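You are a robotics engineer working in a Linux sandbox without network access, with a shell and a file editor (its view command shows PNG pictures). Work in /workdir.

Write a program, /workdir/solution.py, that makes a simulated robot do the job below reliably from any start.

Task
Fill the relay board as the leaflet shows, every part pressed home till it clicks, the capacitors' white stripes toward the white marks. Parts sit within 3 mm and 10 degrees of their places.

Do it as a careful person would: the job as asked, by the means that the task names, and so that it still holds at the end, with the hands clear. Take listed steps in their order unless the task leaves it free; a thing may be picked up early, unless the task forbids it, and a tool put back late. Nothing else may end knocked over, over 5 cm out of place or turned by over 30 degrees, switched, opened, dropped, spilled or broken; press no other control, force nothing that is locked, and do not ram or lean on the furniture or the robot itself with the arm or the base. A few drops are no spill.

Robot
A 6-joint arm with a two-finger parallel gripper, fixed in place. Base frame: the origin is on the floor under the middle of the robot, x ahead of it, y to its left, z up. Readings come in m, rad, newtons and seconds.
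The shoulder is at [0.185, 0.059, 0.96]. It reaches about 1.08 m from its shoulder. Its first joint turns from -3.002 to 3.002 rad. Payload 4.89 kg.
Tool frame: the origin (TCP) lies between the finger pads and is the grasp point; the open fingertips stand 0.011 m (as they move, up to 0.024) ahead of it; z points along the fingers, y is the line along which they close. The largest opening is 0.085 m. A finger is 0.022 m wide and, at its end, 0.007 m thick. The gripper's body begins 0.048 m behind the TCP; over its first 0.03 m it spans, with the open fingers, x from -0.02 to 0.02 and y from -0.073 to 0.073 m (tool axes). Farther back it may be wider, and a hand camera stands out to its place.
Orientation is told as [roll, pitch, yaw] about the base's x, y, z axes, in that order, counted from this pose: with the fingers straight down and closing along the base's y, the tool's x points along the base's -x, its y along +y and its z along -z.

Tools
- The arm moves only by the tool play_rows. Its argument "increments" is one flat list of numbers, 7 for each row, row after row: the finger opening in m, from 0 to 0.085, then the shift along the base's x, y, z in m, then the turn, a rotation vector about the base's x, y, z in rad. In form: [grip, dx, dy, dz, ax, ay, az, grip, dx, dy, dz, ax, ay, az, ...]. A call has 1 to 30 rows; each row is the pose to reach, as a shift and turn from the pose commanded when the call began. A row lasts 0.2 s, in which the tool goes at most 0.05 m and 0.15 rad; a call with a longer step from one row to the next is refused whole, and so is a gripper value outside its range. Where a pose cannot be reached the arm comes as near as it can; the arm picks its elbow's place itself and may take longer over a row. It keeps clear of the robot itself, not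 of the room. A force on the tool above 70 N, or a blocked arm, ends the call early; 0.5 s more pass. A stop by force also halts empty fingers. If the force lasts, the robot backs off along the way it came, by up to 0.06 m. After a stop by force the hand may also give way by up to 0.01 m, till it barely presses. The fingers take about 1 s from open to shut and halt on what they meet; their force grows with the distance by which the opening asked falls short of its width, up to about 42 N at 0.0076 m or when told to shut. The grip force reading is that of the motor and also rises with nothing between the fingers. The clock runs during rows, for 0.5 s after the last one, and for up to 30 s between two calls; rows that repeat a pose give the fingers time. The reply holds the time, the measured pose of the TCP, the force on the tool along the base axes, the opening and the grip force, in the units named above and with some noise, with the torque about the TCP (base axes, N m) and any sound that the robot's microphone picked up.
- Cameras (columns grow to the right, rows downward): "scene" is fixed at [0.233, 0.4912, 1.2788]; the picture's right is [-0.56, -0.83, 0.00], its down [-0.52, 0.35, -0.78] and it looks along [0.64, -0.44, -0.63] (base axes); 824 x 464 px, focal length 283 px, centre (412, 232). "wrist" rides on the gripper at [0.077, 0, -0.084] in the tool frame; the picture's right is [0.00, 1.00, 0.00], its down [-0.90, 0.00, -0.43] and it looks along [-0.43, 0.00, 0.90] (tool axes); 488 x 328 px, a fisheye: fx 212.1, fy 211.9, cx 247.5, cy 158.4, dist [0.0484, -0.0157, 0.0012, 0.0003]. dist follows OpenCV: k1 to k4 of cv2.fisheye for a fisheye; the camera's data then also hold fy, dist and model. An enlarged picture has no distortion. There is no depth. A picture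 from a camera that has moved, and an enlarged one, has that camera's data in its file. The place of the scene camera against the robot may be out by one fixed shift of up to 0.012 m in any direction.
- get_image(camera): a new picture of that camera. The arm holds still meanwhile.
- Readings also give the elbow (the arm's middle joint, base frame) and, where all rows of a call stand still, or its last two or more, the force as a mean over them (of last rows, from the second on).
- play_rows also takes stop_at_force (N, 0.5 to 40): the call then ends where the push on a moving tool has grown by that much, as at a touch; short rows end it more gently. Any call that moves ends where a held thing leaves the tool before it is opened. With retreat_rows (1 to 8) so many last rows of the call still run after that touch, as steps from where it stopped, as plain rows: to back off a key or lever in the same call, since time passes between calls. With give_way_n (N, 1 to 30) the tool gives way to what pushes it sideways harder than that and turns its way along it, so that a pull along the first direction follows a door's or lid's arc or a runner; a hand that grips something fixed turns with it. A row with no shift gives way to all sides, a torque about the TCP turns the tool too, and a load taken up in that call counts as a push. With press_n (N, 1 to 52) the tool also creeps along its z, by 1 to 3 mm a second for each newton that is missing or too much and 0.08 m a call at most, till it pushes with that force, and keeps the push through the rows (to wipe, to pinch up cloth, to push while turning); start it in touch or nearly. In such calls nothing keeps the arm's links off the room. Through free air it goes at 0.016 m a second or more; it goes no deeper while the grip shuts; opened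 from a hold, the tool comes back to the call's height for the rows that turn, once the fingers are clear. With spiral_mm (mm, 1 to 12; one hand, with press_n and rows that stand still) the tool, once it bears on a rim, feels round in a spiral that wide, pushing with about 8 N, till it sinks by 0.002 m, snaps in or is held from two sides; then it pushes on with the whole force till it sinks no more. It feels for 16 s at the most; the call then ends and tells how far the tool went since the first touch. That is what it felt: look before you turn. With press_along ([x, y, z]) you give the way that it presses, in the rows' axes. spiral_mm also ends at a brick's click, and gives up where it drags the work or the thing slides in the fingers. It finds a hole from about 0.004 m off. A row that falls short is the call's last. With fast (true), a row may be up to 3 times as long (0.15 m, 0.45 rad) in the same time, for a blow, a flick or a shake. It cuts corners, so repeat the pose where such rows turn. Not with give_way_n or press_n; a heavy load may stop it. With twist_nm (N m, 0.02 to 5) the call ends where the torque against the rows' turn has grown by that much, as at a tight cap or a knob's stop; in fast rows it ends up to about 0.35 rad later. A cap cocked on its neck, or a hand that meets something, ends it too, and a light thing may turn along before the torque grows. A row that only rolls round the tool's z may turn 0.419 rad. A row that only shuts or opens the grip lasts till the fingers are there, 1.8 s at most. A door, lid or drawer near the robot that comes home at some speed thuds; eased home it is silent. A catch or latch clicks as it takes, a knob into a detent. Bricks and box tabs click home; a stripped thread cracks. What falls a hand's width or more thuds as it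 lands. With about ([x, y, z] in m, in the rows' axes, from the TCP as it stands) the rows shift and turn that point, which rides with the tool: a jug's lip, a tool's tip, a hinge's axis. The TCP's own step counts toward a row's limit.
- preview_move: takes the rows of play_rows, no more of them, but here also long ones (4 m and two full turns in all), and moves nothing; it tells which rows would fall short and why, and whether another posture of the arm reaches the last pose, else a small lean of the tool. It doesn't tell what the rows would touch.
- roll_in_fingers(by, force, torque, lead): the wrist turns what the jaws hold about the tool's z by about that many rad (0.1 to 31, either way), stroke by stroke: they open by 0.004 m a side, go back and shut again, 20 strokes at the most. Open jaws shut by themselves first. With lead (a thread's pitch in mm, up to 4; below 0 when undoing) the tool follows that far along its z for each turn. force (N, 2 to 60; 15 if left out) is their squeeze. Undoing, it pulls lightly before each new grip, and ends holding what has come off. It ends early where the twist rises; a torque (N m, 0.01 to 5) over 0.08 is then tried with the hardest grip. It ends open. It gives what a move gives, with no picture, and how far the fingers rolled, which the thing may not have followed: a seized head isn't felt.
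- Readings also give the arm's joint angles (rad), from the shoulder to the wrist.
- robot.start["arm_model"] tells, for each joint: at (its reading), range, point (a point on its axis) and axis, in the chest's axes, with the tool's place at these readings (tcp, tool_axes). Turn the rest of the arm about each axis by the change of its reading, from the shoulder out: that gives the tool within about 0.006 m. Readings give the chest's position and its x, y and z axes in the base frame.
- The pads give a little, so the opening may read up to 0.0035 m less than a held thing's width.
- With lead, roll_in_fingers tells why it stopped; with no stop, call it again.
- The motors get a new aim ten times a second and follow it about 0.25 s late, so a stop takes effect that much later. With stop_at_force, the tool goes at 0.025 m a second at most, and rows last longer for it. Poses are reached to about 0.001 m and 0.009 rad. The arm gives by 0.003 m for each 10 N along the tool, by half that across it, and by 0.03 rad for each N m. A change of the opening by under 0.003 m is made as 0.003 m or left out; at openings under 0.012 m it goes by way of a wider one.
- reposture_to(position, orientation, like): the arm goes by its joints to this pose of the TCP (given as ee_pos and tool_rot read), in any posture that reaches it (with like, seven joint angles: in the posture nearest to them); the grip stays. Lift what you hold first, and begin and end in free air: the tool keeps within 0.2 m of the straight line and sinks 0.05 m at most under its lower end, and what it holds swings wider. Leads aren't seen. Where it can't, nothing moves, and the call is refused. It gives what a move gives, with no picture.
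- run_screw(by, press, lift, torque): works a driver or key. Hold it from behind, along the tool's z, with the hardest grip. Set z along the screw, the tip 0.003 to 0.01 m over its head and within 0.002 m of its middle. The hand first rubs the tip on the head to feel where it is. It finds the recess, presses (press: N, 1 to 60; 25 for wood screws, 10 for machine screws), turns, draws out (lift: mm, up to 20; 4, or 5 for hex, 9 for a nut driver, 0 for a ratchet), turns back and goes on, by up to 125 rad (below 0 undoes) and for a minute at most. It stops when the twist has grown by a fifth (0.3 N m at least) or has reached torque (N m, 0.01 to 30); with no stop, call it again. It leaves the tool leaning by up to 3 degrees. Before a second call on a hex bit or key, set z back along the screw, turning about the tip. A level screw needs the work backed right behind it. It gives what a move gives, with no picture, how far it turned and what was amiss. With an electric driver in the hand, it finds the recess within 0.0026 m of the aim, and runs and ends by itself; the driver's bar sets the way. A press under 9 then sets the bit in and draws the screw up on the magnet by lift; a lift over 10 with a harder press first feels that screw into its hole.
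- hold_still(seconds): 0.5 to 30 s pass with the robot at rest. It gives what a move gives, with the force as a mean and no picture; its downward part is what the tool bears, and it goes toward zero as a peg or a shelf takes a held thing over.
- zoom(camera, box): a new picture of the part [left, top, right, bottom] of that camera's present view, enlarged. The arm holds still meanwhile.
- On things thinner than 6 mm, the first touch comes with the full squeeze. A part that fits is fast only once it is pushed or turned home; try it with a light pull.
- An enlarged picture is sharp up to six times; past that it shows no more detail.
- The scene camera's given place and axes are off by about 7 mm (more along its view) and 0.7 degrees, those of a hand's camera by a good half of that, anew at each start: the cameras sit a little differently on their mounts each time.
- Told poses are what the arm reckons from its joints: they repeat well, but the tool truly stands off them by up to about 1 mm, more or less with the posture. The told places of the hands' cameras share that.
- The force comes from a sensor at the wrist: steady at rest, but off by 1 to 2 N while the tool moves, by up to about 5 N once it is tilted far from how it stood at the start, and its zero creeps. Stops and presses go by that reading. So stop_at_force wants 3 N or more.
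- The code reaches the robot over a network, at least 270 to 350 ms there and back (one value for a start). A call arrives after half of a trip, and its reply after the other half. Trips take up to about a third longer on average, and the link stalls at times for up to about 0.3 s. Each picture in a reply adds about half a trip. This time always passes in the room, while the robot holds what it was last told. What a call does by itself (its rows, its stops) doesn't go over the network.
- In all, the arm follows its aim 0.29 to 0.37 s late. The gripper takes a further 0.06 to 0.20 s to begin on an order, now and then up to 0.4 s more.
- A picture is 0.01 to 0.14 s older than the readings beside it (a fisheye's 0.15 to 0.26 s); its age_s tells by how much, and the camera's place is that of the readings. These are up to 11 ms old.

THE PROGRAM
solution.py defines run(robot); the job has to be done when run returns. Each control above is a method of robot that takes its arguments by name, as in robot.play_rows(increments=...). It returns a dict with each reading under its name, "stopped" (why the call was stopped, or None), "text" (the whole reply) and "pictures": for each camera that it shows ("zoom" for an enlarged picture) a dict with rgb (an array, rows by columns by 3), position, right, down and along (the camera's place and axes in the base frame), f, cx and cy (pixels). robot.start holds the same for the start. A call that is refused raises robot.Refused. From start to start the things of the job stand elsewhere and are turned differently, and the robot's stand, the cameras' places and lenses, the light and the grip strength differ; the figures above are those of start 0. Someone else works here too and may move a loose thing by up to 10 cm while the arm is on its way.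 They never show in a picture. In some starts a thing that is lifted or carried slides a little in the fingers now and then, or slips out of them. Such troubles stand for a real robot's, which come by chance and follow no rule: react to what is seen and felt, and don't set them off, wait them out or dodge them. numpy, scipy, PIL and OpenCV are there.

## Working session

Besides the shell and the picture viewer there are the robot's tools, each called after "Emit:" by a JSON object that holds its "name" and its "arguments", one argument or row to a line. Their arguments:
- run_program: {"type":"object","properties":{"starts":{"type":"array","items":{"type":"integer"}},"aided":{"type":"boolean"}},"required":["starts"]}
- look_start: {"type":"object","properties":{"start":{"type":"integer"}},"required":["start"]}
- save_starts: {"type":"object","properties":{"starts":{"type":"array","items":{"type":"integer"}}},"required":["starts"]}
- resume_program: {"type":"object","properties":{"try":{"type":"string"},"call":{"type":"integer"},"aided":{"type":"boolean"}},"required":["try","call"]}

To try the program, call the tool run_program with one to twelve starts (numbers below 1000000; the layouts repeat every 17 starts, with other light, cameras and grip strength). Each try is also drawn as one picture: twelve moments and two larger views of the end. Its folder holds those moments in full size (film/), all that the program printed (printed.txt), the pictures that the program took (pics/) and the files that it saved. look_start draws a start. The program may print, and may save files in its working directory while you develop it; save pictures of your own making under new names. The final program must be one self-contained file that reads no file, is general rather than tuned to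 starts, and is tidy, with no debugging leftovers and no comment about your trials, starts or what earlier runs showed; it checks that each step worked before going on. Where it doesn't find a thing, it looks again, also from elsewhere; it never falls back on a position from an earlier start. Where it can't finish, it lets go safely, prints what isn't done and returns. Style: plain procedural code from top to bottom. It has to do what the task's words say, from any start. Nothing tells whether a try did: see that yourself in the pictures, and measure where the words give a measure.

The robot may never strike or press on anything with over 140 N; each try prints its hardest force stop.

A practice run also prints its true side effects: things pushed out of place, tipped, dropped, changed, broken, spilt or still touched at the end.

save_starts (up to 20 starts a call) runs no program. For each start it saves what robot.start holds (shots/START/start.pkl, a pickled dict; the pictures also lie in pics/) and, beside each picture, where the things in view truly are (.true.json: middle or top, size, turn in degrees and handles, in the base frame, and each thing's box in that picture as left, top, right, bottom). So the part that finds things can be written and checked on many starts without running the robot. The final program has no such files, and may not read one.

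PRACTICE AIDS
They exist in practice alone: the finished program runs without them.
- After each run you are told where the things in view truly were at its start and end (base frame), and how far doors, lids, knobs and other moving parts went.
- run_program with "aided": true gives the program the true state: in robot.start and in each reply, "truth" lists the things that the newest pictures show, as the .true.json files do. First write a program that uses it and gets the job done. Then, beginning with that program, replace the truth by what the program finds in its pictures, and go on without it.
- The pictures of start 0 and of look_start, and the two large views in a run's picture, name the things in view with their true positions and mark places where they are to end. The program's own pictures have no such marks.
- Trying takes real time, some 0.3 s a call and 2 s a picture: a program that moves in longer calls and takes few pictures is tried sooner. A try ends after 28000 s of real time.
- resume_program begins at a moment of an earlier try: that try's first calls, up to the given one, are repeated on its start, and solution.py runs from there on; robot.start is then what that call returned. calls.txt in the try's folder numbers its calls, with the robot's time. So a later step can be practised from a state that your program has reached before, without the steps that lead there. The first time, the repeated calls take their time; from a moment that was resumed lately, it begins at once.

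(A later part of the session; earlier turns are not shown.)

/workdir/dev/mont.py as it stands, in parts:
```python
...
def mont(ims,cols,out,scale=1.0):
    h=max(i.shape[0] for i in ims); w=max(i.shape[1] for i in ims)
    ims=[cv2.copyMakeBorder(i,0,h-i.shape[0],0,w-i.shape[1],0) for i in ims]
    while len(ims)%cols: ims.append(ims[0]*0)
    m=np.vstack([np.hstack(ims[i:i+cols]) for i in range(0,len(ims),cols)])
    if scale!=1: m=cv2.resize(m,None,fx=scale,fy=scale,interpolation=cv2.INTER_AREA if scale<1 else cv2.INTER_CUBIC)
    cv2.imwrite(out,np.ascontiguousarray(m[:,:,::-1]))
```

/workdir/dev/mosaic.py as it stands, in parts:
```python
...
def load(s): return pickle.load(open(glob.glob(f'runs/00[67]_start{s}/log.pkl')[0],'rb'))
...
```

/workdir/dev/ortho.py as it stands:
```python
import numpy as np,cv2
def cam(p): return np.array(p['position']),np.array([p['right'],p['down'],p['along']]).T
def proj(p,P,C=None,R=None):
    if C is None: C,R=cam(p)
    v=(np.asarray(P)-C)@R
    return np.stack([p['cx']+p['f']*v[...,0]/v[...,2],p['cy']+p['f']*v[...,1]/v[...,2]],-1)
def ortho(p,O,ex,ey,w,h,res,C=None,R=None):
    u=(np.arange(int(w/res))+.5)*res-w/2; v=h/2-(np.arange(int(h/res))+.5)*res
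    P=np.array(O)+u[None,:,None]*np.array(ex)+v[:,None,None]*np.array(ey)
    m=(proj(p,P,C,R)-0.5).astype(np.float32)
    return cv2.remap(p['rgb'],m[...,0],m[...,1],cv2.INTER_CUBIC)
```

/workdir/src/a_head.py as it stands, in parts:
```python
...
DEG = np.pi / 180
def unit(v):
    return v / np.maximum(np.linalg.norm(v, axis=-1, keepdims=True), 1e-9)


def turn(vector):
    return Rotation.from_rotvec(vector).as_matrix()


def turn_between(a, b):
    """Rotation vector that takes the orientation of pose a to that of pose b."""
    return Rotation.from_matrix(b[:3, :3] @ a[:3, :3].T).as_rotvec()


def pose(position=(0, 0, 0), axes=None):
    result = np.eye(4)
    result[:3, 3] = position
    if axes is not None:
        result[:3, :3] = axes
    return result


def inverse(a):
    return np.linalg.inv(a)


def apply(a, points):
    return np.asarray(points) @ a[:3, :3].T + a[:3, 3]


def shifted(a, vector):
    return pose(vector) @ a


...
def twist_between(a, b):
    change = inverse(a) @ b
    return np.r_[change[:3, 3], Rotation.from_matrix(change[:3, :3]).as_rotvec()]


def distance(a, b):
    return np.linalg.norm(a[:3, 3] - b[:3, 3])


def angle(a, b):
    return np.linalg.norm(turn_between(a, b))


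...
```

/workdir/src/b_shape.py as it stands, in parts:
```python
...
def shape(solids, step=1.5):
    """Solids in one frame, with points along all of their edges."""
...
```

View /workdir/start0/pics/000_scene.png

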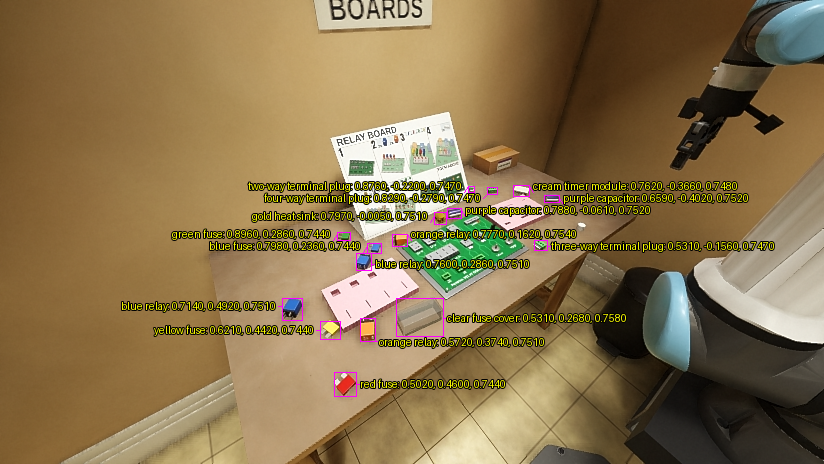

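```bash
cd /workdir; cat dev/m_parts.py; python - <<'E'
import pickle,numpy as np
np.set_printoptions(precision=2,suppress=True,linewidth=170)
d=pickle.load(open('dev/parts0.pkl','rb'))
for k,v in d.items(): print(k,{a:round(b,2) for a,b in v[0].items()}); print(v[1])
print(pickle.load(open('dev/board0.pkl','rb')))
E
cat dev/m_foam.py; cat shots/0/pics/*scene*.true.json | head -c 3500
```

```text
from lib import *
L=pickle.load(open('runs/005_start0/log.pkl','rb'))
def views(t): return [oldview(p,CAL0) for p in L if p['tag']==t]
def sc(form,at,V):
    s=0
    for v in V:
        m=match_edges(form,at,v,1.0)
        if m: s+=(m.weight*np.exp(-(m.error/.4)**2)-0.25*~m.soft).sum()
    return s
G=np.diag([.02]*3+[300,300,300])
def brute(form,c,V,ups,yaws):
    best=[]
    for up in ups:
        up=np.array(up,float); R=np.eye(3) if up[2] else np.array([Z,np.cross(up,Z),up])
        for yaw in yaws:
            Rr=turn(Z*yaw*DEG)@R; at=pose(np.array(c)-Rr@(form.low+form.high)/2,Rr)
            at=refine(form,at,V[:3],(4,2.5,1.5,1),G); best.append((sc(form,at,V[:3]),len(best),at))
    best.sort(reverse=True); print([round(b[0]) for b in best[:5]]); return best[0][2]
def relay(bw,bd,bh,w,d,h,a,b,c,pw,pt,pl,my,mw,md):
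    return [block('k',0,0,0,bw,bd,bh,.5),block('b',0,0,bh-1,w,d,h-bh+1,1),block('w',0,my,h,mw,md,0)]+[block('m',s*x,y,-pl,pw,pt,pl) for s in (-1,1) for x,y in ((a,c),(b,-c))]
def fuse(w,d,h,y,bw,bt,bl): return [block('r',0,0,0,w,d,h,.9)]+[block('m',0,s*y,-bl,bt,bw,bl) for s in (-1,1)]
def timer(w,d,h,x0,w0,x1,w1,t,l,mx,mw,md): return [block('c',0,0,0,w,d,h,1.2),block('m',x0,0,-l,w0,t,l),block('m',x1,0,-l,w1,t,l),block('r',mx,0,h,mw,md,0)]
def cap(D,h,x,t,l,sy,sw,z0,z1): return [barrel('p',0,0,0,D,h,.6),block('w',0,-sy+.5,z0,sw,1,z1-z0)]+[block('m',s*x,0,-l,t,t,l) for s in (-1,1)]
def plug(w,d,h,tw,td,l,p,hz,hw,hh): return [block('g',0,0,0,w,d,h,.9),block('m',0,0,-l,tw,td,l)]+[block('k',(i-1.5)*p,-d/2,hz,hw,0,hh) for i in range(4)]
def sink(w,d,h,t,cd,sw,sd): return [block('y',x*(w-t)/2,0,0,t,d,h) for x in (-1,-1/3,1/3,1)]+[block('y',0,0,0,w-.01,cd,h),block('k',0,0,-.02,sw,sd,0)]
def knob(D,h): return [barrel('w',0,0,0,D,h,.6)]
def cover(w,d,h): return [block('w',0,0,0,w,d,h,1.5)]
def foamL(w,d,h,p,y,pw,pd,fy,fw,fd): return [block('p',0,0,0,w,d,h)]+[block('k',(i-1.5)*p,yy,h,a,b,0) for i in range(4) for yy,a,b in ((y,pw,pd),(fy,fw,fd))]
def foamR(w,d,h,cx,y,cw,cd,tw,td,tx,py,x3,x4,x2,w3,w4,w2,pd): return [block('p',0,0,0,w,d,h)]+[block('k',x,yy,h,a,b,0) for x,yy,a,b in ((-cx,y,cw,cd),(cx,y,cw,cd),(tx,y,tw,td),(x3,py,w3,pd),(x4,py,w4,pd),(x2,py,w2,pd))]
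yaws=range(0,360,15)
J=[('relay',relay,dict(bw=22,bd=28,bh=5,w=21,d=27,h=34,a=6.8,b=4.25,c=8,pw=4.5,pt=1.5,pl=9,my=-10,mw=10,md=3),[714,492,751],[X,-X],yaws),
('fuse',fuse,dict(w=9,d=29,h=21,y=8,bw=8,bt=1.5,bl=11),[502,460,744.5],[X],yaws),
('timer',timer,dict(w=50,d=16,h=38,x0=-8.7,w0=24,x1=14.4,w1=12,t=2,l=8,mx=18,mw=9,md=10),[762,-366,748],[Y,-Y],yaws),
('cap',cap,dict(D=24.5,h=39,x=5,t=2,l=6,sy=12.5,sw=9,z0=1,z1=39),[659,-402,752],[X,-X],yaws),
('plug4',plug,dict(w=32.4,d=15,h=19,tw=29,td=7,l=7,p=7.62,hz=5,hw=4.5,hh=6),[829,-279,747.5],[-Y],yaws),
('sink',sink,dict(w=22,d=25,h=30,t=1.5,cd=10,sw=16,sd=6),[797,-5,751],[X],yaws),
('knob',knob,dict(D=20,h=18),[515,-325,749],[Z],[0]),
('cover',cover,dict(w=95,d=41,h=37),[531,268,758.5],[Z],[-98]),
('foamL',foamL,dict(w=196,d=124,h=16,p=49,y=36,pw=19.3,pd=18.3,fy=-36,fw=2.8,fd=25),[660.5,319.3,748],[Z],[-90]),
('foamR',foamR,dict(w=196,d=124,h=16,cx=73.5,y=36,cw=13,cd=3,tw=41,td=3,tx=0,py=-36,x3=-75,x4=0,x2=75,w3=22,w4=29.5,w2=14.3,pd=8),[677,-229,748],[Z],[-95])]
if __name__=='__main__':
  ims=[];res={}
  for tag,make,x0,c,ups,yw in J:
    V=views(tag)
    if tag=='cover': V=V[2:]
    form=shape(make(**x0)); at=brute(form,c,V,ups,yw); I=[[at,V]]; print(tag,end=' ')
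    x,form=measure(make,x0,I,reaches=(2,1.5,1,.7,.5,.4,.4),freeviews=.3,step=1.0); at=I[0][0]; print('   ',apply(at,(form.low+form.high)/2),at[2,:3])
    c=apply(at,(form.low+form.high)/2); r=np.linalg.norm(form.high-form.low)/2+2
    ims+=[draw(v,[(shape(make(**x),2),at)],crop=(c,r),size=380) for v in V[1:3]]; res[tag]=(x,at)
  mont(ims[:16],4,'v/a.png'); pickle.dump(res,open('dev/parts0.pkl','wb'))
relay {'bw': np.float64(22.0), 'bd': np.float64(27.83), 'bh': np.float64(5.12), 'w': np.float64(21.26), 'd': np.float64(27.78), 'h': np.float64(34.8), 'a': np.float64(6.81), 'b': np.float64(4.22), 'c': np.float64(7.99), 'pw': np.float64(4.85), 'pt': np.float64(1.6), 'pl': np.float64(7.64), 'my': np.float64(-9.06), 'mw': np.float64(9.76), 'md': np.float64(0.0)}
[[ -0.    -0.69   0.73 704.61]
 [  0.    -0.73  -0.69 500.62]
 [  1.     0.     0.   751.37]
 [  0.     0.     0.     1.  ]]
fuse {'w': np.float64(9.1), 'd': np.float64(28.96), 'h': np.float64(20.82), 'y': np.float64(8.01), 'bw': np.float64(8.2), 'bt': np.float64(0.03), 'bl': np.float64(12.15)}
[[ -0.02  -0.25  -0.97 506.9 ]
 [ -0.     0.97  -0.25 460.6 ]
 [  1.    -0.    -0.02 745.16]
 [  0.     0.     0.     1.  ]]
timer {'w': np.float64(49.95), 'd': np.float64(15.78), 'h': np.float64(37.89), 'x0': np.float64(-8.69), 'w0': np.float64(23.29), 'x1': np.float64(14.42), 'w1': np.float64(11.28), 't': np.float64(0.41), 'l': np.float64(8.17), 'mx': np.float64(18.38), 'mw': np.float64(8.31), 'md': np.float64(11.24)}
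[[  -0.89   -0.     -0.46  769.2 ]
 [  -0.46    0.01    0.89 -380.4 ]
 [  -0.      1.     -0.01  748.45]
 [   0.      0.      0.      1.  ]]
cap {'D': np.float64(25.24), 'h': np.float64(39.51), 'x': np.float64(5.05), 't': np.float64(2.19), 'l': np.float64(5.8), 'sy': np.float64(11.5), 'sw': np.float64(10.28), 'z0': np.float64(1.26), 'z1': np.float64(39.32)}
[[   0.01    0.8     0.61  649.11]
 [  -0.     -0.61    0.8  -415.84]
 [   1.     -0.01   -0.    753.  ]
 [   0.      0.      0.      1.  ]]
plug4 {'w': np.float64(32.23), 'd': np.float64(15.19), 'h': np.float64(18.84), 'tw': np.float64(28.5), 'td': np.float64(7.06), 'l': np.float64(6.64), 'p': np.float64(7.59), 'hz': np.float64(4.88), 'hw': np.float64(4.43), 'hh': np.float64(6.01)}
[[   0.43    0.     -0.9   833.87]
 [   0.9    -0.      0.43 -282.41]
 [  -0.     -1.     -0.    747.95]
 [   0.      0.      0.      1.  ]]
sink {'w': np.float64(21.56), 'd': np.float64(25.13), 'h': np.float64(30.17), 't': np.float64(1.91), 'cd': np.float64(10.65), 'sw': np.float64(16.0), 'sd': np.float64(6.0)}
[[  0.     0.12  -0.99 812.34]
 [ -0.     0.99   0.12  -7.96]
 [  1.     0.     0.   751.37]
 [  0.     0.     0.     1.  ]]
knob {'D': np.float64(19.07), 'h': np.float64(19.16)}
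[[   0.94    0.33   -0.04  512.42]
 [  -0.33    0.95   -0.   -325.77]
 [   0.03    0.01    1.    741.99]
 [   0.      0.      0.      1.  ]]
cover {'w': np.float64(95.12), 'd': np.float64(40.92), 'h': np.float64(37.33)}
[[ -0.14   0.99  -0.   531.72]
 [ -0.99  -0.14  -0.   267.67]
 [ -0.     0.     1.   739.66]
 [  0.     0.     0.     1.  ]]
foamL {'w': np.float64(196.31), 'd': np.float64(124.4), 'h': np.float64(17.29), 'p': np.float64(48.63), 'y': np.float64(35.94), 'pw': np.float64(19.29), 'pd': np.float64(18.55), 'fy': np.float64(-35.99), 'fw': np.float64(2.4), 'fd': np.float64(24.95)}
[[ -0.     1.     0.   660.54]
 [ -1.    -0.     0.   319.29]
 [  0.    -0.     1.   740.99]
 [  0.     0.     0.     1.  ]]
foamR {'w': np.float64(196.18), 'd': np.float64(124.27), 'h': np.float64(17.19), 'cx': np.float64(72.91), 'y': np.float64(36.02), 'cw': np.float64(12.91), 'cd': np.float64(2.88), 'tw': np.float64(40.93), 'td': np.float64(2.55), 'tx': np.float64(-0.06), 'py': np.float64(-35.9), 'x3': np.float64(-72.94), 'x4': np.float64(-0.06), 'x2': np.float64(72.87), 'w3': np.float64(21.58), 'w4': np.float64(29.26), 'w2': np.float64(14.07), 'pd': np.float64(7.74)}
[[  -0.08    1.     -0.    676.75]
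 [  -1.     -0.08   -0.   -228.98]
 [  -0.      0.      1.    741.41]
 [   0.      0.      0.      1.  ]]
({'plx': np.float64(0.006842457948052631), 'ply': np.float64(0.06510879924178638), 'plw': np.float64(308.880989890608), 'pld': np.float64(218.98957510872248), 'plh': np.float64(4.868897985507731), 'w': np.float64(289.03899087113706), 'd': np.float64(199.16569522096083), 'r0': np.float64(-117.03615765746244), 'r1': np.float64(-71.05910070031904), 'r2': np.float64(-25.033776816843844), 'r3': np.float64(20.983513161047924), 'a': np.float64(6.824810487645971), 'b': np.float64(4.2498669318725035), 'c': np.float64(7.834922940671182), 'pw_': np.float64(6.56301997190173), 'pd_': np.float64(1.7826201628325022), 'fp': np.float64(21.796986711251982), 'fq': np.float64(8.01693601854413), 'fsw': np.float64(1.9293043783069395), 'fsd': np.float64(9.685514856572626), 'cp': np.float64(4.98788723191003), 'cs': np.float64(3.7117949756849415), 't0': np.float64(-8.683099994916153), 'tw0': np.float64(24.649955241173075), 't1': np.float64(14.409581785599645), 'tw1': np.float64(12.787583698458517), 'td0': np.float64(2.279148153436565), 'jw': np.float64(5.001664558958049), 'jdd': np.float64(9.277136627933443), 'ry': np.float64(68.0859747761579), 'rw': np.float64(27.495660259822383), 'rd': np.float64(32.348613592587434), 'rh': np.float64(8.7124024664478), 'tx': np.float64(97.95594663760323), 'ty': np.float64(68.04452791773475), 'tw': np.float64(54.42809520165329), 'td': np.float64(14.470721593269987), 'th': np.float64(8.80615704940798), 'fx': np.float64(-78.02244449909091), 'fy': np.float64(0.12728534172543876), 'lw': np.float64(96.08500749722754), 'ld': np.float64(42.1382144167296), 'lh': np.float64(2.2017836181235877), 'fw': np.float64(88.31173768405806), 'fd': np.float64(34.42351764436228),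 'fh': np.float64(12.697221322395029), 'c0': np.float64(12.005876316760661), 'c1': np.float64(61.97440505216106), 'cy': np.float64(0.1072645640434425), 'cw': np.float64(27.41388474777311), 'cd': np.float64(27.365322477928558), 'ch': np.float64(7.292974433189463), 'hx': np.float64(116.96253509660748), 'hy': np.float64(0.11113987875510571), 'hw': np.float64(23.69062538506613), 'hd': np.float64(13.58067367619142), 'hh': np.float64(3.5529326663781617), 'pw': np.float64(14.828689202563222), 'pd': np.float64(4.863648277692552), 'ph': np.float64(22.09032292606092), 'j0': np.float64(-118.02794236455756), 'j1': np.float64(-68.03628157788945), 'j2': np.float64(-8.067526861730714), 'jy': np.float64(-65.86902797648595), 'w0': np.float64(20.36967732800812), 'w1': np.float64(27.9912927717078), 'w2': np.float64(35.649355473815326), 'jd': np.float64(14.230767098351945), 'jh': np.float64(8.747129851756092), 'k0': np.float64(57.9314336799856), 'k1': np.float64(112.89108345223138), 'ky': np.float64(-65.89022054579186), 'kd': np.float64(21.593682062527183), 'kh': np.float64(8.58686366224342), 'sd': np.float64(5.761230999510941), 'sh': np.float64(16.490257893027408)}, array([[  0.  ,   1.  ,  -0.  , 650.45],
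       [ -1.  ,   0.  ,  -0.  ,  29.14],
       [ -0.  ,   0.  ,   1.  , 740.02],
       [  0.  ,   0.  ,   0.  ,   1.  ]]), [array([[ -0.  ,   1.  ,   0.02, 618.88],
       [  1.  ,   0.  ,   0.01,  95.22],
       [  0.01,   0.02,  -1.  , 950.2 ],
       [  0.  ,   0.  ,   0.  ,   1.  ]]), array([[ -0.  ,   0.85,   0.53, 517.86],
       [  1.  ,   0.  ,   0.01,  94.53],
       [  0.01,   0.53,  -0.85, 928.04],
       [  0.  ,   0.  ,   0.  ,   1.  ]]), array([[ -1.  ,   0.  ,  -0.01, 613.64],
       [ -0.  ,   0.9 ,   0.44,  24.55],
       [  0.01,   0.44,  -0.9 , 935.9 ],
       [  0.  ,   0.  ,   0.  ,   1.  ]]), array([[  1.  ,   0.  ,   0.01, 605.88],
       [  0.01,  -0.9 ,  -0.44, 174.06],
       [  0.01,   0.44,  -0.9 , 935.97],
       [  0.  ,   0.  ,   0.  ,   1.  ]]), array([[  0.  ,   1.  ,   0.01, 699.48],
       [  1.  ,  -0.  ,   0.01,  95.19],
       [  0.01,   0.01,  -1.  , 951.17],
       [  0.  ,   0.  ,   0.  ,   1.  ]]), array([[  0.  ,   0.85,   0.52, 597.89],
       [  1.  ,  -0.  ,   0.  ,  96.63],
       [  0.  ,   0.52,  -0.85, 928.  ],
       [  0.  ,   0.  ,   0.  ,   1.  ]]), array([[ -1.  ,   0.  ,  -0.01, 694.48],
       [ -0.  ,   0.9 ,   0.44,  24.24],
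       [  0.01,   0.44,  -0.9 , 936.05],
       [  0.  ,   0.  ,   0.  ,   1.  ]]), array([[  1.  ,   0.01,   0.01, 686.06],
       [  0.01,  -0.9 ,  -0.44, 174.56],
       [  0.01,   0.44,  -0.9 , 935.72],
       [  0.  ,   0.  ,   0.  ,   1.  ]]), array([[  0.01,   1.  ,   0.02, 699.17],
       [  1.  ,  -0.01,   0.01, -44.38],
       [  0.01,   0.02,  -1.  , 950.85],
       [  0.  ,   0.  ,   0.  ,   1.  ]]), array([[ -0.01,   0.85,   0.52, 597.43],
       [  1.  ,   0.01,   0.01, -45.76],
       [  0.01,   0.52,  -0.85, 927.51],
       [  0.  ,   0.  ,   0.  ,   1.  ]]), array([[  -1.  ,   -0.  ,   -0.  ,  692.92],
       [  -0.  ,    0.9 ,    0.44, -115.4 ],
       [   0.  ,    0.44,   -0.9 ,  935.45],
       [   0.  ,    0.  ,    0.  ,    1.  ]]), array([[  1.  ,  -0.  ,   0.01, 686.73],
       [  0.  ,  -0.9 ,  -0.44,  34.56],
       [  0.01,   0.44,  -0.9 , 935.9 ],
       [  0.  ,   0.  ,   0.  ,   1.  ]]), array([[ -0.  ,   1.  ,   0.01, 619.91],
       [  1.  ,   0.  ,   0.01, -45.59],
       [  0.01,   0.01,  -1.  , 951.3 ],
       [  0.  ,   0.  ,   0.  ,   1.  ]]), array([[ -0.  ,   0.85,   0.53, 517.62],
       [  1.  ,  -0.  ,   0.01, -44.28],
       [  0.01,   0.53,  -0.85, 927.18],
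       [  0.  ,   0.  ,   0.  ,   1.  ]]), array([[  -1.  ,   -0.  ,   -0.  ,  613.15],
       [  -0.  ,    0.9 ,    0.44, -115.79],
       [   0.  ,    0.44,   -0.9 ,  935.98],
       [   0.  ,    0.  ,    0.  ,    1.  ]]), array([[  1.  ,  -0.  ,   0.01, 606.32],
       [  0.  ,  -0.9 ,  -0.44,  35.05],
       [  0.01,   0.44,  -0.9 , 936.11],
       [  0.  ,   0.  ,   0.  ,   1.  ]])])
from lib import *
from ortho import ortho
L=pickle.load(open('runs/005_start0/log.pkl','rb'))
ims=[]
for tag,c in (('foamL',[0.657,0.32]),('foamR',[0.675,-0.235])):
    p=[p for p in L if p['tag']==tag][0]; v=oldview(p,CAL0)
    ims.append(ortho(p,[*c,0.754],[0,-1,0],[1,0,0],0.24,0.16,0.00033333,v.camera[:3,3]/1e3,v.camera[:3,:3]))
mont(ims,2,'v/b.png')
{"time_s": 0.0, "things": [{"name": "orange relay", "centre": [0.572, 0.374, 0.751], "size": [0.022, 0.028, 0.043], "yaw": 124.0, "tilt": 90, "foot_top_z": [0.74, 0.762], "box": [360, 318, 375, 341]}, {"name": "blue relay", "centre": [0.76, 0.286, 0.751], "size": [0.022, 0.028, 0.043], "yaw": 132.0, "tilt": 90, "foot_top_z": [0.74, 0.762], "box": [356, 253, 371, 270]}, {"name": "blue relay", "centre": [0.714, 0.492, 0.751], "size": [0.022, 0.028, 0.043], "yaw": -43.0, "tilt": 90, "foot_top_z": [0.74, 0.762], "box": [282, 298, 302, 320]}, {"name": "orange relay", "centre": [0.777, 0.162, 0.754], "size": [0.022, 0.028, 0.043], "yaw": 0.0, "tilt": 85, "foot_top_z": [0.739, 0.768], "box": [392, 234, 407, 246]}, {"name": "cream timer module", "centre": [0.762, -0.366, 0.748], "size": [0.05, 0.016, 0.046], "yaw": -153.0, "tilt": 90, "foot_top_z": [0.74, 0.756], "box": [513, 185, 529, 196]}, {"name": "yellow fuse", "centre": [0.621, 0.442, 0.744], "size": [0.009, 0.029, 0.033], "yaw": 110.0, "tilt": 90, "foot_top_z": [0.74, 0.749], "box": [320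, 321, 340, 339]}, {"name": "green fuse", "centre": [0.896, 0.286, 0.744], "size": [0.009, 0.029, 0.033], "yaw": 54.0, "tilt": 90, "foot_top_z": [0.74, 0.749], "box": [337, 232, 350, 240]}, {"name": "red fuse", "centre": [0.502, 0.46, 0.744], "size": [0.009, 0.029, 0.033], "yaw": 15.0, "tilt": 90, "foot_top_z": [0.74, 0.749], "box": [334, 372, 356, 396]}, {"name": "blue fuse", "centre": [0.798, 0.236, 0.744], "size": [0.009, 0.029, 0.033], "yaw": 46.0, "tilt": 90, "foot_top_z": [0.74, 0.749], "box": [367, 243, 381, 253]}, {"name": "clear fuse cover", "centre": [0.531, 0.268, 0.758], "size": [0.095, 0.041, 0.037], "yaw": -98.0, "tilt": 0, "foot_top_z": [0.74, 0.777], "box": [396, 298, 443, 336]}, {"name": "purple capacitor", "centre": [0.659, -0.402, 0.752], "size": [0.025, 0.025, 0.046], "yaw": -127.0, "tilt": 90, "foot_top_z": [0.74, 0.765], "box": [544, 195, 559, 202]}, {"name": "purple capacitor", "centre": [0.788, -0.061, 0.752], "size": [0.025, 0.025, 0.046], "yaw": -105.0, "tilt": 90, "foot_top_z": [0.74, 0.765], "box": [447, 208, 461, 218]}, {"name": "two-way terminal plug", "centre": [0.876, -0.22, 0.747], "size": [0.017, 0.015, 0.027], "yaw": 64.0, "tilt": 90, "foot_top_z": [0.74, 0.755], "box": [468, 186, 474, 192]}, {"name": "three-way terminal plug", "centre": [0.531, -0.156, 0.747], "size": [0.025, 0.015, 0.027], "yaw": -3.0, "tilt": 90, "foot_top_z": [0.74, 0.755], "box": [534, 240, 547, 250]}, {"name": "four-way terminal plug", "centre": [0.829, -0.279, 0.747], "size": [0.032, 0.015, 0.027], "yaw": -116.0, "tilt": 90, "foot_top_z": [0.74, 0.755], "box": [487, 187, 497, 194]}, {"name": "gold heat sink", "centre": [0.797, -0.005, 0.751], "size": [0.022, 0.025, 0.03], "yaw": -4.0, "tilt": 90, "foot_top_z": [0.74, 0.762], "box": [434, 212, 446, 224]}]}
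```

```bash
cd /workdir; cat dev/e3.py; cat dev/mont.py; ls runs/005_start0 runs/005_start0/pics | head -70; cat runs/005_start0/calls.txt | head
```

```text
def run(robot):
    init(robot)
    t0=time.time()
    c=robot.start['pictures']['scene']
    def shot(box,tag): keep(robot.zoom(camera='wrist',box=box),'zoom',tag)
    def campose(C,yaw,tilt):
        R=Rz(yaw)@Ry(tilt)@R0
        return np.array(C)-R@CP,R
    p,R=pose(); goto([p[0],p[1],1.08],R)
    goto(*campose([0.52,0,1.22],0,0.0))
    keep(robot.get_image(camera='wrist'),'wrist','first')
    shot([120,0,375,200],'first')
    for C,yaw,tilt in [((0.52,0.36,1.13),0,0.1),((0.70,0.36,1.15),0,0.0),((0.68,0.0,1.15),0,0.0),((0.70,-0.36,1.15),0,0.0),((0.52,-0.36,1.13),0,0.1),((0.52,0.0,1.13),0,0.1)]:
        goto(*campose(C,yaw,tilt))
        shot([140,0,355,200],'tile')
        keep(robot.get_image(camera='wrist'),'wrist','full')
    goto(*campose((0.6,0.0,1.12),0,-0.8))
    shot([130,0,365,200],'leaflet')
    save('log.pkl')
    print(t0,time.time())
import cv2,numpy as np,pickle,sys
def mont(ims,cols,out,scale=1.0):
    h=max(i.shape[0] for i in ims); w=max(i.shape[1] for i in ims)
    ims=[cv2.copyMakeBorder(i,0,h-i.shape[0],0,w-i.shape[1],0) for i in ims]
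    while len(ims)%cols: ims.append(ims[0]*0)
    m=np.vstack([np.hstack(ims[i:i+cols]) for i in range(0,len(ims),cols)])
    if scale!=1: m=cv2.resize(m,None,fx=scale,fy=scale,interpolation=cv2.INTER_AREA if scale<1 else cv2.INTER_CUBIC)
    cv2.imwrite(out,np.ascontiguousarray(m[:,:,::-1]))
runs/005_start0:
calls.txt
film
film.png
log.pkl
pics
printed.txt
solution.py

runs/005_start0/pics:
000_scene.json
000_scene.png
000_wrist.json
000_wrist.png
004_zoom.json
004_zoom.png
006_zoom.json
006_zoom.png
009_zoom.json
009_zoom.png
012_zoom.json
012_zoom.png
014_zoom.json
014_zoom.png
017_zoom.json
017_zoom.png
019_zoom.json
019_zoom.png
022_zoom.json
022_zoom.png
024_zoom.json
024_zoom.png
027_zoom.json
027_zoom.png
029_zoom.json
029_zoom.png
032_zoom.json
032_zoom.png
034_zoom.json
034_zoom.png
037_zoom.json
037_zoom.png
039_zoom.json
039_zoom.png
042_zoom.json
042_zoom.png
047_zoom.json
047_zoom.png
049_zoom.json
049_zoom.png
052_zoom.json
052_zoom.png
055_zoom.json
055_zoom.png
057_zoom.json
057_zoom.png
063_zoom.json
063_zoom.png
065_zoom.json
065_zoom.png
068_zoom.json
068_zoom.png
070_zoom.json
070_zoom.png
073_zoom.json
073_zoom.png
077_zoom.json
077_zoom.png
080_zoom.json
080_zoom.png
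1 3.1 s play_rows
2 5.2 s play_rows
3 5.5 s zoom
4 7.6 s play_rows
5 8.1 s zoom
6 11.8 s play_rows
7 12.1 s zoom
8 18.0 s play_rows
9 18.3 s zoom
10 22.1 s play_rows
```

```bash
cd /workdir; cat > dev/base1.py <<'E'

# ---- experiment helpers (mm)
import pickle,time
np.set_printoptions(precision=2,suppress=True,linewidth=170)
DOWN=np.diag([-1.,1,-1])
S=Record(log=[],grip=85)
def read(r):
    S.r=r; S.tool=pose(np.array(r['ee_pos'])*1e3,Rotation.from_euler('xyz',r['tool_rot']).as_matrix()@DOWN); return r
def init(robot):
    S.robot=robot; read(robot.start)
def play(poses,grip=None,**kw):
    if grip is not None: S.grip=grip
    rows=[[S.grip/1e3,*((p[:3,3]-S.tool[:3,3])/1e3),*turn_between(S.tool,p)] for p in poses]
    return read(S.robot.play_rows(increments=[float(x) for r in rows for x in r],**kw))
def line(a,b,step=45,astep=.13):
    w=turn_between(a,b); d=b[:3,3]-a[:3,3]; n=int(max(1,np.ceil(np.linalg.norm(d)/step),np.ceil(np.linalg.norm(w)/astep)))
    return [pose(a[:3,3]+d*k/n,turn(w*k/n)@a[:3,:3]) for k in range(1,n+1)]
def eul(t):
    W=t[:3,3]-242*t[:3,2]-[60,0,960]; q1=np.arctan2(W[1],W[0])-np.arcsin(134/np.hypot(W[0],W[1]))
    return np.r_[q1,Rotation.from_matrix(turn(-q1*Z)@t[:3,:3]@DOWN).as_euler('YXZ')]
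def arc(a,b):
    ea,eb=eul(a),eul(b); n=int(max(1,np.ceil(distance(a,b)/45),np.ceil(abs(eb-ea).sum()/.125)))
    out=[]
    for k in range(1,n+1):
        e=ea+(eb-ea)*k/n; out.append(pose(a[:3,3]+(b[:3,3]-a[:3,3])*k/n,turn(e[0]*Z)@Rotation.from_euler('YXZ',e[1:]).as_matrix()@DOWN))
    return out
def follow(path,grip=None,**kw):
    while path:
        n=1
        while n<min(len(path),28) and angle(S.tool,path[n])<1.9: n+=1
        part,path=path[:n],path[n:]
        r=play(part+([part[-1]] if not path else []),grip,**kw)
        if r['stopped']: print('stopped',r['stopped']); break
    return r
def go(t,grip=None,step=45,**kw): return follow(line(S.tool,t,step),grip,**kw)
def travel(t,z=900,grip=None):
    a=shifted(S.tool,Z*max(0,z-S.tool[2,3])); b=shifted(t,Z*max(0,z-t[2,3]))
    r=follow(line(S.tool,a)+arc(a,b)+line(b,t),grip)
    if distance(S.tool,t)>1.5 or angle(S.tool,t)>.02: print('MISS',twist_between(t,S.tool),np.array(r['joint angles']))
    return r
def grip(w): return play([S.tool]*2,w)
def tip(w): return 11+np.sqrt(57.5**2-(w/2-5.7)**2)-44
def say(tag,ref=None):
    r=S.r; t=r['text']; 
    print(f"[{tag}] t={r['t']:.1f} p={S.tool[:3,3] if ref is None else S.tool[:3,3]-ref[:3,3]} F={np.array(r['wrist_force'])} T={np.array(r['wrist_torque'])} w={r['gripper_width']*1e3:.1f} ff={r['finger_force']:.0f} stop={r['stopped']}",{k:v for k,v in r.items() if k not in KNOWN})
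KNOWN={'stopped','text','t','ee_pos','tool_rot','wrist_force','wrist_torque','gripper_width','finger_force','joint angles','elbow','pictures','truth','chest position','chest axes','arm_model'}
CP=np.array([77,0,-84.]); CA=np.array([-0.4305,0,0.9026]); CD=np.array([-0.9026,0,-0.4305])
def fish(P):
    v=apply(inverse(S.tool),P)-CP; x,y,z=v[1],v@CD,v@CA
    th=np.arctan2(np.hypot(x,y),z); r=th*(1+0.0484*th**2-0.0157*th**4)*212; h=max(np.hypot(x,y),1e-9)
    return 247.5+r*x/h,158.4+r*y/h
def keep(r,name,tag,**more):
    pic=dict(r['pictures'][name]); tr=r.get('truth'); r=S.r
    pic.update(tag=tag,ee_pos=r['ee_pos'],tool_rot=r['tool_rot'],q=r['joint angles'],grip=r['gripper_width'],truth=tr,**more)
    S.log.append(pic); return pic
def wz(P,half,tag,**more):
    u,v=fish(P); v=min(v,328-half)
    return keep(S.robot.zoom(camera='wrist',box=[int(max(0,u-half)),int(max(0,v-half)),int(min(488,u+half)),int(min(328,v+half))]),'zoom',tag,**more)
def sz(P,half,tag):
    c=S.scene; v=np.array(P)/1e3-c['position']
    u=c['cx']+c['f']*(v@c['right'])/(v@c['along']); w=c['cy']+c['f']*(v@c['down'])/(v@c['along'])
    return keep(S.robot.zoom(camera='scene',box=[int(max(0,u-half)),int(max(0,w-half*.56)),int(min(824,u+half)),int(min(464,w+half*.56))]),'zoom',tag)
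def save(n='log.pkl'): pickle.dump(S.log,open(n,'wb'))
def grasp(side,beta,tipc,w,cam):
    """tool pose in the part frame: leaning beta toward 'side'; cam=+1: camera on the lean side"""
    side=np.array(side,float); t=-side*np.sin(beta)-Z*np.cos(beta); x=cam*(side*np.cos(beta)-Z*np.sin(beta))
    return pose(np.array(tipc,float)-t*tip(w),np.array([x,np.cross(t,x),t]).T)
def lying(p,zax,up,upax):
    zax=unit(np.array([*zax,0.])); o=np.cross(zax,Z*up)
    return pose(p,np.array([Z*up,o,zax] if upax==0 else [-o,Z*up,zax]).T)
BOARD=pose([650.45,29.14,740],np.array([[0,1,0],[-1,0,0],[0,0,1.]]))
def seat(x,y,h,flip=0): return BOARD@pose([x,y,16.6+h],turn(Z*np.pi*flip))
def truth(name,r=None):
    for t in (r or S.r).get('truth',[]):
        if name in t['name']: print('   truth',t['name'],t['centre'],t['yaw'],t['tilt'],t['foot_top_z'])
E
cat > dev/e4.py <<'E'
def insert(at,g,goal,pin,w,tag,press=25):
    pick=at@g
    travel(shifted(pick,-60*pick[:3,2]),grip=w+14)
    wz(apply(at,[0,0,10]),70,tag+'_pre')
    go(pick,step=10,stop_at_force=6); say('at pick',pick)
    grip(0); say('gripped',pick); print(S.r['text'])
    wz(apply(at,[0,0,10]),70,tag+'_grip',hold=inverse(g))
    go(shifted(pick,Z*40),step=15); say('lifted',pick)
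    put=goal@g
    travel(shifted(put,Z*(pin+4))); say('hover',put)
    wz(apply(goal,[0,0,25]),90,tag+'_hover',hold=inverse(g)); sz(goal[:3,3]+Z*20,40,tag+'_hover')
    go(shifted(put,-Z*3),step=2,stop_at_force=4); say('touch',put); print(S.r['text'])
    sz(goal[:3,3]+Z*20,40,tag+'_touch')
    return put
def press(goal,h,tag):
    top=pose(apply(goal,[0,0,h+tip(0)]),DOWN)
    travel(shifted(top,Z*15),grip=0); say('over',top)
    go(shifted(top,-Z*8),step=2,stop_at_force=3); say('ptouch',top)
    for k in range(8):
        play([shifted(S.tool,-Z*1.5)]*3); say('push',top)
        if S.r['wrist_force'][2]>35: break
    print(S.r['text'])
    go(shifted(top,Z*40)); sz(goal[:3,3]+Z*20,40,tag+'_pressed')
def run(robot):
    init(robot); S.scene=robot.start['pictures']['scene']
    at=lying([506.9,460.6,744.5],[-.97,-.25],1,0)
    g=grasp(X,45*DEG,[4.8,0,10.2],29,-1); goal=seat(-78+11,0,12.8,1)
    put=insert(at,g,goal,12,29,'fuse')
    grip(40); say('open',put); go(shifted(S.tool,-40*put[:3,2])); sz(goal[:3,3]+Z*20,40,'fuse_free')
    press(goal,20.8,'fuse')
    at=lying([704.6,500.6,751],[.726,-.688],1,0)
    g=grasp(X,45*DEG,[0,0,14],28,-1); goal=seat(-25,68,8.8)
    put=insert(at,g,goal,8,28,'relay')
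    for k in range(8):
        play([shifted(S.tool,-Z*1.5)]*3); say('push',put)
        if S.r['wrist_force'][2]>35: break
    sz(goal[:3,3]+Z*20,40,'relay_pushed')
    grip(40); say('open',put); go(shifted(S.tool,-40*put[:3,2])); sz(goal[:3,3]+Z*20,40,'relay_free')
    press(goal,34.8,'relay')
    save()
E
cat src/a_head.py dev/base1.py dev/e4.py > solution.py; python -c "import solution"
```

```text
(no output)
```

Emit:
{"name": "run_program", "arguments": {
  "starts": [0],
  "aided": true
}}

```text
start 0: the program ran to its end; ended at 130 s after 65 calls; force stops 0; side effects: none; picture: runs/008_start0/film.png
truly, at the start (base frame, m): orange relay middle [0.572, 0.374, 0.751], turned 124.0 degrees; blue relay middle [0.76, 0.286, 0.751], turned 132.0 degrees; blue relay middle [0.714, 0.492, 0.751], turned -43.0 degrees; orange relay middle [0.777, 0.162, 0.754], turned 0.0 degrees; cream timer module middle [0.762, -0.366, 0.748], turned -153.0 degrees; yellow fuse middle [0.621, 0.442, 0.744], turned 110.0 degrees; green fuse middle [0.896, 0.286, 0.744], turned 54.0 degrees; red fuse middle [0.502, 0.46, 0.744], turned 15.0 degrees; blue fuse middle [0.798, 0.236, 0.744], turned 46.0 degrees; clear fuse cover middle [0.531, 0.268, 0.758], turned -98.0 degrees; purple capacitor middle [0.659, -0.402, 0.752], turned -127.0 degrees; purple capacitor middle [0.788, -0.061, 0.752], turned -105.0 degrees; two-way terminal plug middle [0.876, -0.22, 0.747], turned 64.0 degrees; three-way terminal plug middle [0.531, -0.156, 0.747], turned -3.0 degrees; four-way terminal plug middle [0.829, -0.279, 0.747], turned -116.0 degrees; gold heat sink middle [0.797, -0.005, 0.751], turned -4.0 degrees
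truly, at the end (base frame, m): orange relay middle [0.572, 0.374, 0.751], turned 124.0 degrees; blue relay middle [0.76, 0.286, 0.751], turned 132.0 degrees; blue relay middle [0.718, 0.055, 0.778], turned -90.0 degrees; orange relay middle [0.777, 0.162, 0.754], turned 0.0 degrees; cream timer module middle [0.762, -0.366, 0.748], turned -153.0 degrees; yellow fuse middle [0.621, 0.442, 0.744], turned 110.0 degrees; green fuse middle [0.896, 0.286, 0.744], turned 54.0 degrees; red fuse middle [0.65, 0.109, 0.773], turned 94.0 degrees; blue fuse middle [0.798, 0.236, 0.744], turned 46.0 degrees; clear fuse cover middle [0.531, 0.268, 0.758], turned -98.0 degrees; purple capacitor middle [0.659, -0.402, 0.752], turned -127.0 degrees; purple capacitor middle [0.788, -0.061, 0.752], turned -105.0 degrees; two-way terminal plug middle [0.876, -0.22, 0.747], turned 64.0 degrees; three-way terminal plug middle [0.531, -0.156, 0.747], turned -3.0 degrees; four-way terminal plug middle [0.829, -0.279, 0.747], turned -116.0 degrees; gold heat sink middle [0.797, -0.005, 0.751], turned -4.0 degrees
 got
[ptouch] t=115.2 p=[ 0.15  0.16 -0.22] F=[ 0.7 -0.1  0.6] T=[0.03 0.07 0.01] w=0.0 ff=34 stop=stopped in row 11: the force on the tool changed by as much as was asked; the commanded pose now lies on the row's line, as far along as the tool got {"joints allow a turn about the tool's z of": [3.142, -2.793], 'stopped in row 11': "the force on the tool changed by as much as was asked; the commanded pose now lies on the row's line, as far along as the tool got"}
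[push] t=116.8 p=[ 0.15  0.16 -0.22] F=[ 0.5 -0.4  2.7] T=[0.08 0.14 0.  ] w=0.0 ff=33 stop=None {'mean force': [0.22, -0.24, 2.7], "joints allow a turn about the tool's z of": [3.142, -2.793]}
[push] t=118.4 p=[ 0.15  0.26 -0.22] F=[-0.8 -0.1  7.2] T=[0.07 0.16 0.01] w=0.0 ff=32 stop=None {'mean force': [-0.86, -0.05, 7.06], "joints allow a turn about the tool's z of": [3.142, -2.793]}
[push] t=120.0 p=[ 0.15  0.36 -0.32] F=[-1.2  0.2  9. ] T=[0.06 0.22 0.01] w=0.0 ff=32 stop=None {'mean force': [-1.34, 0.12, 9.22], "joints allow a turn about the tool's z of": [3.142, -2.793]}
[push] t=121.6 p=[ 0.15  0.36 -0.32] F=[-2.7  0.2 13.5] T=[0.06 0.22 0.02] w=0.0 ff=32 stop=None {'mean force': [-2.68, 0.23, 13.52], "joints allow a turn about the tool's z of": [3.142, -2.793]}
[push] t=123.2 p=[ 0.15  0.36 -0.32] F=[-3.4  0.1 16.1] T=[0.06 0.23 0.03] w=0.0 ff=32 stop=None {'mean force': [-3.32, 0.1, 15.76], "joints allow a turn about the tool's z of": [3.142, -2.793]}
[push] t=124.8 p=[ 0.15  0.36 -0.32] F=[-4.5  0.3 20.2] T=[0.05 0.28 0.03] w=0.0 ff=32 stop=None {'mean force': [-4.44, 0.19, 20.0], "joints allow a turn about the tool's z of": [3.142, -2.793]}
[push] t=126.3 p=[ 0.15  0.36 -0.32] F=[-5.1  0.2 22.4] T=[0.07 0.29 0.02] w=0.0 ff=32 stop=None {'mean force': [-5.03, 0.25, 22.18], "joints allow a turn about the tool's z of": [3.142, -2.793]}
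[push] t=127.9 p=[ 0.15  0.36 -0.42] F=[-6.2  0.3 26.5] T=[0.09 0.35 0.01] w=0.0 ff=32 stop=None {'mean force': [-6.19, 0.37, 26.38], "joints allow a turn about the tool's z of": [3.142, -2.793]}
t: 127.9
ee_pos: [0.7186, 0.0545, 0.824]
tool_rot: [-0.004, -0.001, 0.0]
wrist_force: [-6.2, 0.3, 26.5]
mean force: [-6.19, 0.37, 26.38]
wrist_torque: [0.09, 0.35, 0.01]
gripper_width: 0.0
finger_force: 32.0
joint angles: [-0.12, 0.604, 0.0, 1.641, 2.246, 1.574, -0.12]
elbow: [0.2999, -0.0219, 1.31]
joints allow a turn about the tool's z of: [3.142, -2.793]
chest position: [-0.0008, 0.0, 0.9599]
chest axes: [[1.0, 0.0, 0.0008], [0.0, 1.0, 0.0], [-0.0008, 0.0, 1.0]]
```

```bash
cd /workdir; cut -c1-330 runs/008_start0/printed.txt | sed 's/{"joints allow[^}]*}//; s/"joints allow[^]]*\]//' | grep -v '^\(joint\|elbow\|chest\|tool_rot\|wrist_\|t:\|ee_pos\|gripper_w\|finger_f\)' | cut -c1-250; python - <<'E'
import sys; sys.path.insert(0,'dev')
from mont import *
L=pickle.load(open('runs/008_start0/log.pkl','rb'))
print([(p['tag'],p['rgb'].shape) for p in L])
ims=[cv2.resize(p['rgb'] if p['rgb'].shape[1]<600 else p['rgb'][:,180:644],(400,400)) for p in L]
mont(ims,4,'v/a.png')
E
```

```text
[at pick] t=15.0 p=[ 0.09 -0.35 -0.25] F=[-0.2 -1.2  0.5] T=[0.13 0.05 0.07] w=42.8 ff=0 stop=None 
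[gripped] t=16.7 p=[-0.01 -0.45 -0.15] F=[-0.2 -1.   1.6] T=[0.1  0.08 0.06] w=29.2 ff=42 stop=None {'mean force': [-0.34, -1.14, 1.1], }
mean force: [-0.34, -1.14, 1.1]
[lifted] t=18.9 p=[-0.21 -0.05 40.15] F=[ 0.1 -0.9 -0.2] T=[0.1  0.04 0.04] w=29.2 ff=41 stop=None 
[hover] t=27.7 p=[ 0.15  0.21 16.55] F=[1.2 1.5 2. ] T=[ 0.09  0.09 -0.12] w=29.2 ff=42 stop=None 
stopped stopped in row 5: the force on the tool changed by as much as was asked; the commanded pose now lies on the row's line, as far along as the tool got
[touch] t=30.5 p=[ 0.05  0.31 12.25] F=[1.7 1.6 2.4] T=[ 0.04  0.08 -0.12] w=29.2 ff=42 stop=stopped in row 5: the force on the tool changed by as much as was asked; the commanded pose now lies on the row's line, as far along as the tool got {, 'stop
stopped in row 5: the force on the tool changed by as much as was asked; the commanded pose now lies on the row's line, as far along as the tool got
[open] t=32.5 p=[-0.05  0.31 12.25] F=[1.3 1.6 1.7] T=[ 0.06  0.11 -0.14] w=39.9 ff=0 stop=None {'mean force': [1.23, 1.62, 1.78], }
[over] t=40.3 p=[-0.35  0.36 15.18] F=[0.3 0.3 0.4] T=[-0.03  0.05  0.02] w=0.0 ff=33 stop=None 
[ptouch] t=43.9 p=[ 0.65  0.06 -7.82] F=[0.2 0.1 0.6] T=[-0.01  0.04  0.  ] w=0.0 ff=33 stop=None 
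[push] t=45.4 p=[ 0.55 -0.14 -9.72] F=[ 0.6 -0.3  0.6] T=[0.04 0.09 0.02] w=0.0 ff=33 stop=None {'mean force': [0.73, -0.28, 0.55], }
[push] t=47.0 p=[  0.45  -0.14 -11.42] F=[ 0.6 -0.1  0.4] T=[0.02 0.11 0.03] w=0.0 ff=34 stop=None {'mean force': [0.75, -0.07, 0.34], }
[push] t=48.6 p=[  0.65  -0.04 -12.32] F=[0.7 0.1 0.2] T=[-0.01  0.11  0.02] w=0.0 ff=33 stop=None {'mean force': [0.67, -0.05, 0.17], }
[push] t=50.2 p=[  0.65  -0.24 -14.32] F=[0.5 0.5 0.3] T=[-0.06  0.07  0.02] w=0.0 ff=33 stop=None {'mean force': [0.45, 0.33, 0.2], }
[push] t=51.8 p=[  0.55  -0.04 -15.42] F=[0.3 0.6 0. ] T=[-0.09  0.04  0.01] w=0.0 ff=33 stop=None {'mean force': [0.5, 0.5, 0.13], }
[push] t=53.3 p=[  0.55  -0.04 -17.42] F=[0.4 0.5 0.7] T=[-0.07  0.04  0.01] w=0.0 ff=33 stop=None {'mean force': [0.27, 0.09, 0.63], }
[push] t=54.9 p=[  0.65  -0.04 -17.62] F=[0.7 0.3 2.9] T=[-0.02  0.04  0.  ] w=0.0 ff=33 stop=None {'mean force': [0.39, 0.29, 2.57], }
[push] t=56.5 p=[  0.65  -0.24 -17.72] F=[-1.2 -0.3  7.8] T=[0.02 0.11 0.06] w=0.0 ff=33 stop=None {'mean force': [-0.57, 0.07, 7.09], }
mean force: [-0.57, 0.07, 7.09]
[at pick] t=71.5 p=[0.37 0.05 0.4 ] F=[ 2.6 -3.2 -0.5] T=[ 0.29  0.33 -0.03] w=41.6 ff=0 stop=None 
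[gripped] t=73.4 p=[ 0.47 -0.15  0.7 ] F=[ 2.4 -2.7  0.2] T=[ 0.22  0.28 -0.02] w=27.9 ff=41 stop=None {'mean force': [2.57, -3.04, -0.17], }
mean force: [2.57, -3.04, -0.17]
[lifted] t=75.6 p=[-0.23 -0.45 39.5 ] F=[ 1.8 -3.8 -1.4] T=[ 0.37  0.28 -0.16] w=27.9 ff=41 stop=None 
[hover] t=85.8 p=[ 0.25  0.16 12.1 ] F=[ 1.1 -3.6 -0.8] T=[0.35 0.15 0.1 ] w=27.9 ff=42 stop=None 
stopped stopped in row 5: the force on the tool changed by as much as was asked; the commanded pose now lies on the row's line, as far along as the tool got
[touch] t=88.5 p=[-0.45  0.06  7.5 ] F=[ 0.6 -3.3 -0.3] T=[0.36 0.11 0.09] w=27.9 ff=41 stop=stopped in row 5: the force on the tool changed by as much as was asked; the commanded pose now lies on the row's line, as far along as the tool got {, 'stop
stopped in row 5: the force on the tool changed by as much as was asked; the commanded pose now lies on the row's line, as far along as the tool got
[push] t=90.6 p=[-0.25 -0.24  7.6 ] F=[-1.4 -2.6  2.6] T=[0.41 0.24 0.14] w=27.9 ff=42 stop=None {'mean force': [-1.43, -2.64, 2.46], }
[push] t=92.2 p=[-0.45 -0.44  7.1 ] F=[-1.1 -3.   6.8] T=[0.5  0.17 0.12] w=27.9 ff=42 stop=None {'mean force': [-1.09, -3.26, 6.27], }
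[push] t=93.7 p=[-0.35 -0.14  6.5 ] F=[-2.6 -4.1  9.2] T=[0.55 0.26 0.16] w=27.9 ff=41 stop=None {'mean force': [-2.63, -4.0, 9.09], }
[push] t=95.3 p=[-0.45 -0.14  6.3 ] F=[-2.  -2.  12.7] T=[0.6  0.24 0.18] w=27.9 ff=42 stop=None {'mean force': [-2.13, -2.35, 12.34], }
[push] t=96.9 p=[-0.35 -0.14  5.  ] F=[-3.3 -0.4 12.9] T=[0.64 0.34 0.23] w=27.9 ff=42 stop=None {'mean force': [-3.37, -0.43, 12.91], }
[push] t=98.5 p=[-0.45 -0.14  4.5 ] F=[-2.2 -1.4 14.7] T=[0.64 0.3  0.21] w=27.9 ff=42 stop=None {'mean force': [-2.35, -1.28, 14.5], }
[push] t=100.1 p=[-0.25 -0.04  0.9 ] F=[-3.4 -0.9  9.4] T=[0.58 0.32 0.2 ] w=27.9 ff=42 stop=None {'mean force': [-3.33, -0.7, 9.78], , 'heard': 'snap'}
[push] t=101.6 p=[-0.35 -0.04  0.8 ] F=[-2.1 -1.7 12.6] T=[0.59 0.33 0.21] w=27.9 ff=42 stop=None {'mean force': [-2.03, -1.67, 12.36], }
[open] t=104.3 p=[-0.35 -0.04  0.8 ] F=[ 1.3 -3.7 -0.6] T=[0.38 0.19 0.13] w=39.7 ff=0 stop=None {'mean force': [1.24, -3.44, -0.29], }
[over] t=112.3 p=[-0.15  1.36 15.08] F=[ 0.8 -0.2  0.2] T=[0.02 0.13 0.01] w=0.0 ff=34 stop=None 
stopped stopped in row 11: the force on the tool changed by as much as was asked; the commanded pose now lies on the row's line, as far along as the tool got
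[ptouch] t=115.2 p=[ 0.15  0.16 -0.22] F=[ 0.7 -0.1  0.6] T=[0.03 0.07 0.01] w=0.0 ff=34 stop=stopped in row 11: the force on the tool changed by as much as was asked; the commanded pose now lies on the row's line, as far along as the tool got {, 'st
[push] t=116.8 p=[ 0.15  0.16 -0.22] F=[ 0.5 -0.4  2.7] T=[0.08 0.14 0.  ] w=0.0 ff=33 stop=None {'mean force': [0.22, -0.24, 2.7], }
[push] t=118.4 p=[ 0.15  0.26 -0.22] F=[-0.8 -0.1  7.2] T=[0.07 0.16 0.01] w=0.0 ff=32 stop=None {'mean force': [-0.86, -0.05, 7.06], }
[push] t=120.0 p=[ 0.15  0.36 -0.32] F=[-1.2  0.2  9. ] T=[0.06 0.22 0.01] w=0.0 ff=32 stop=None {'mean force': [-1.34, 0.12, 9.22], }
[push] t=121.6 p=[ 0.15  0.36 -0.32] F=[-2.7  0.2 13.5] T=[0.06 0.22 0.02] w=0.0 ff=32 stop=None {'mean force': [-2.68, 0.23, 13.52], }
[push] t=123.2 p=[ 0.15  0.36 -0.32] F=[-3.4  0.1 16.1] T=[0.06 0.23 0.03] w=0.0 ff=32 stop=None {'mean force': [-3.32, 0.1, 15.76], }
[push] t=124.8 p=[ 0.15  0.36 -0.32] F=[-4.5  0.3 20.2] T=[0.05 0.28 0.03] w=0.0 ff=32 stop=None {'mean force': [-4.44, 0.19, 20.0], }
[push] t=126.3 p=[ 0.15  0.36 -0.32] F=[-5.1  0.2 22.4] T=[0.07 0.29 0.02] w=0.0 ff=32 stop=None {'mean force': [-5.03, 0.25, 22.18], }
[push] t=127.9 p=[ 0.15  0.36 -0.42] F=[-6.2  0.3 26.5] T=[0.09 0.35 0.01] w=0.0 ff=32 stop=None {'mean force': [-6.19, 0.37, 26.38], }
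mean force: [-6.19, 0.37, 26.38]
[('fuse_pre', (488, 488, 3)), ('fuse_grip', (488, 488, 3)), ('fuse_hover', (488, 488, 3)), ('fuse_hover', (464, 824, 3)), ('fuse_touch', (464, 824, 3)), ('fuse_free', (464, 824, 3)), ('fuse_pressed', (464, 824, 3)), ('relay_pre', (488, 488, 3)), ('relay_grip', (488, 488, 3)), ('relay_hover', (488, 488, 3)), ('relay_hover', (464, 824, 3)), ('relay_touch', (464, 824, 3)), ('relay_pushed', (464, 824, 3)), ('relay_free', (464, 824, 3)), ('relay_pressed', (464, 824, 3))]
```

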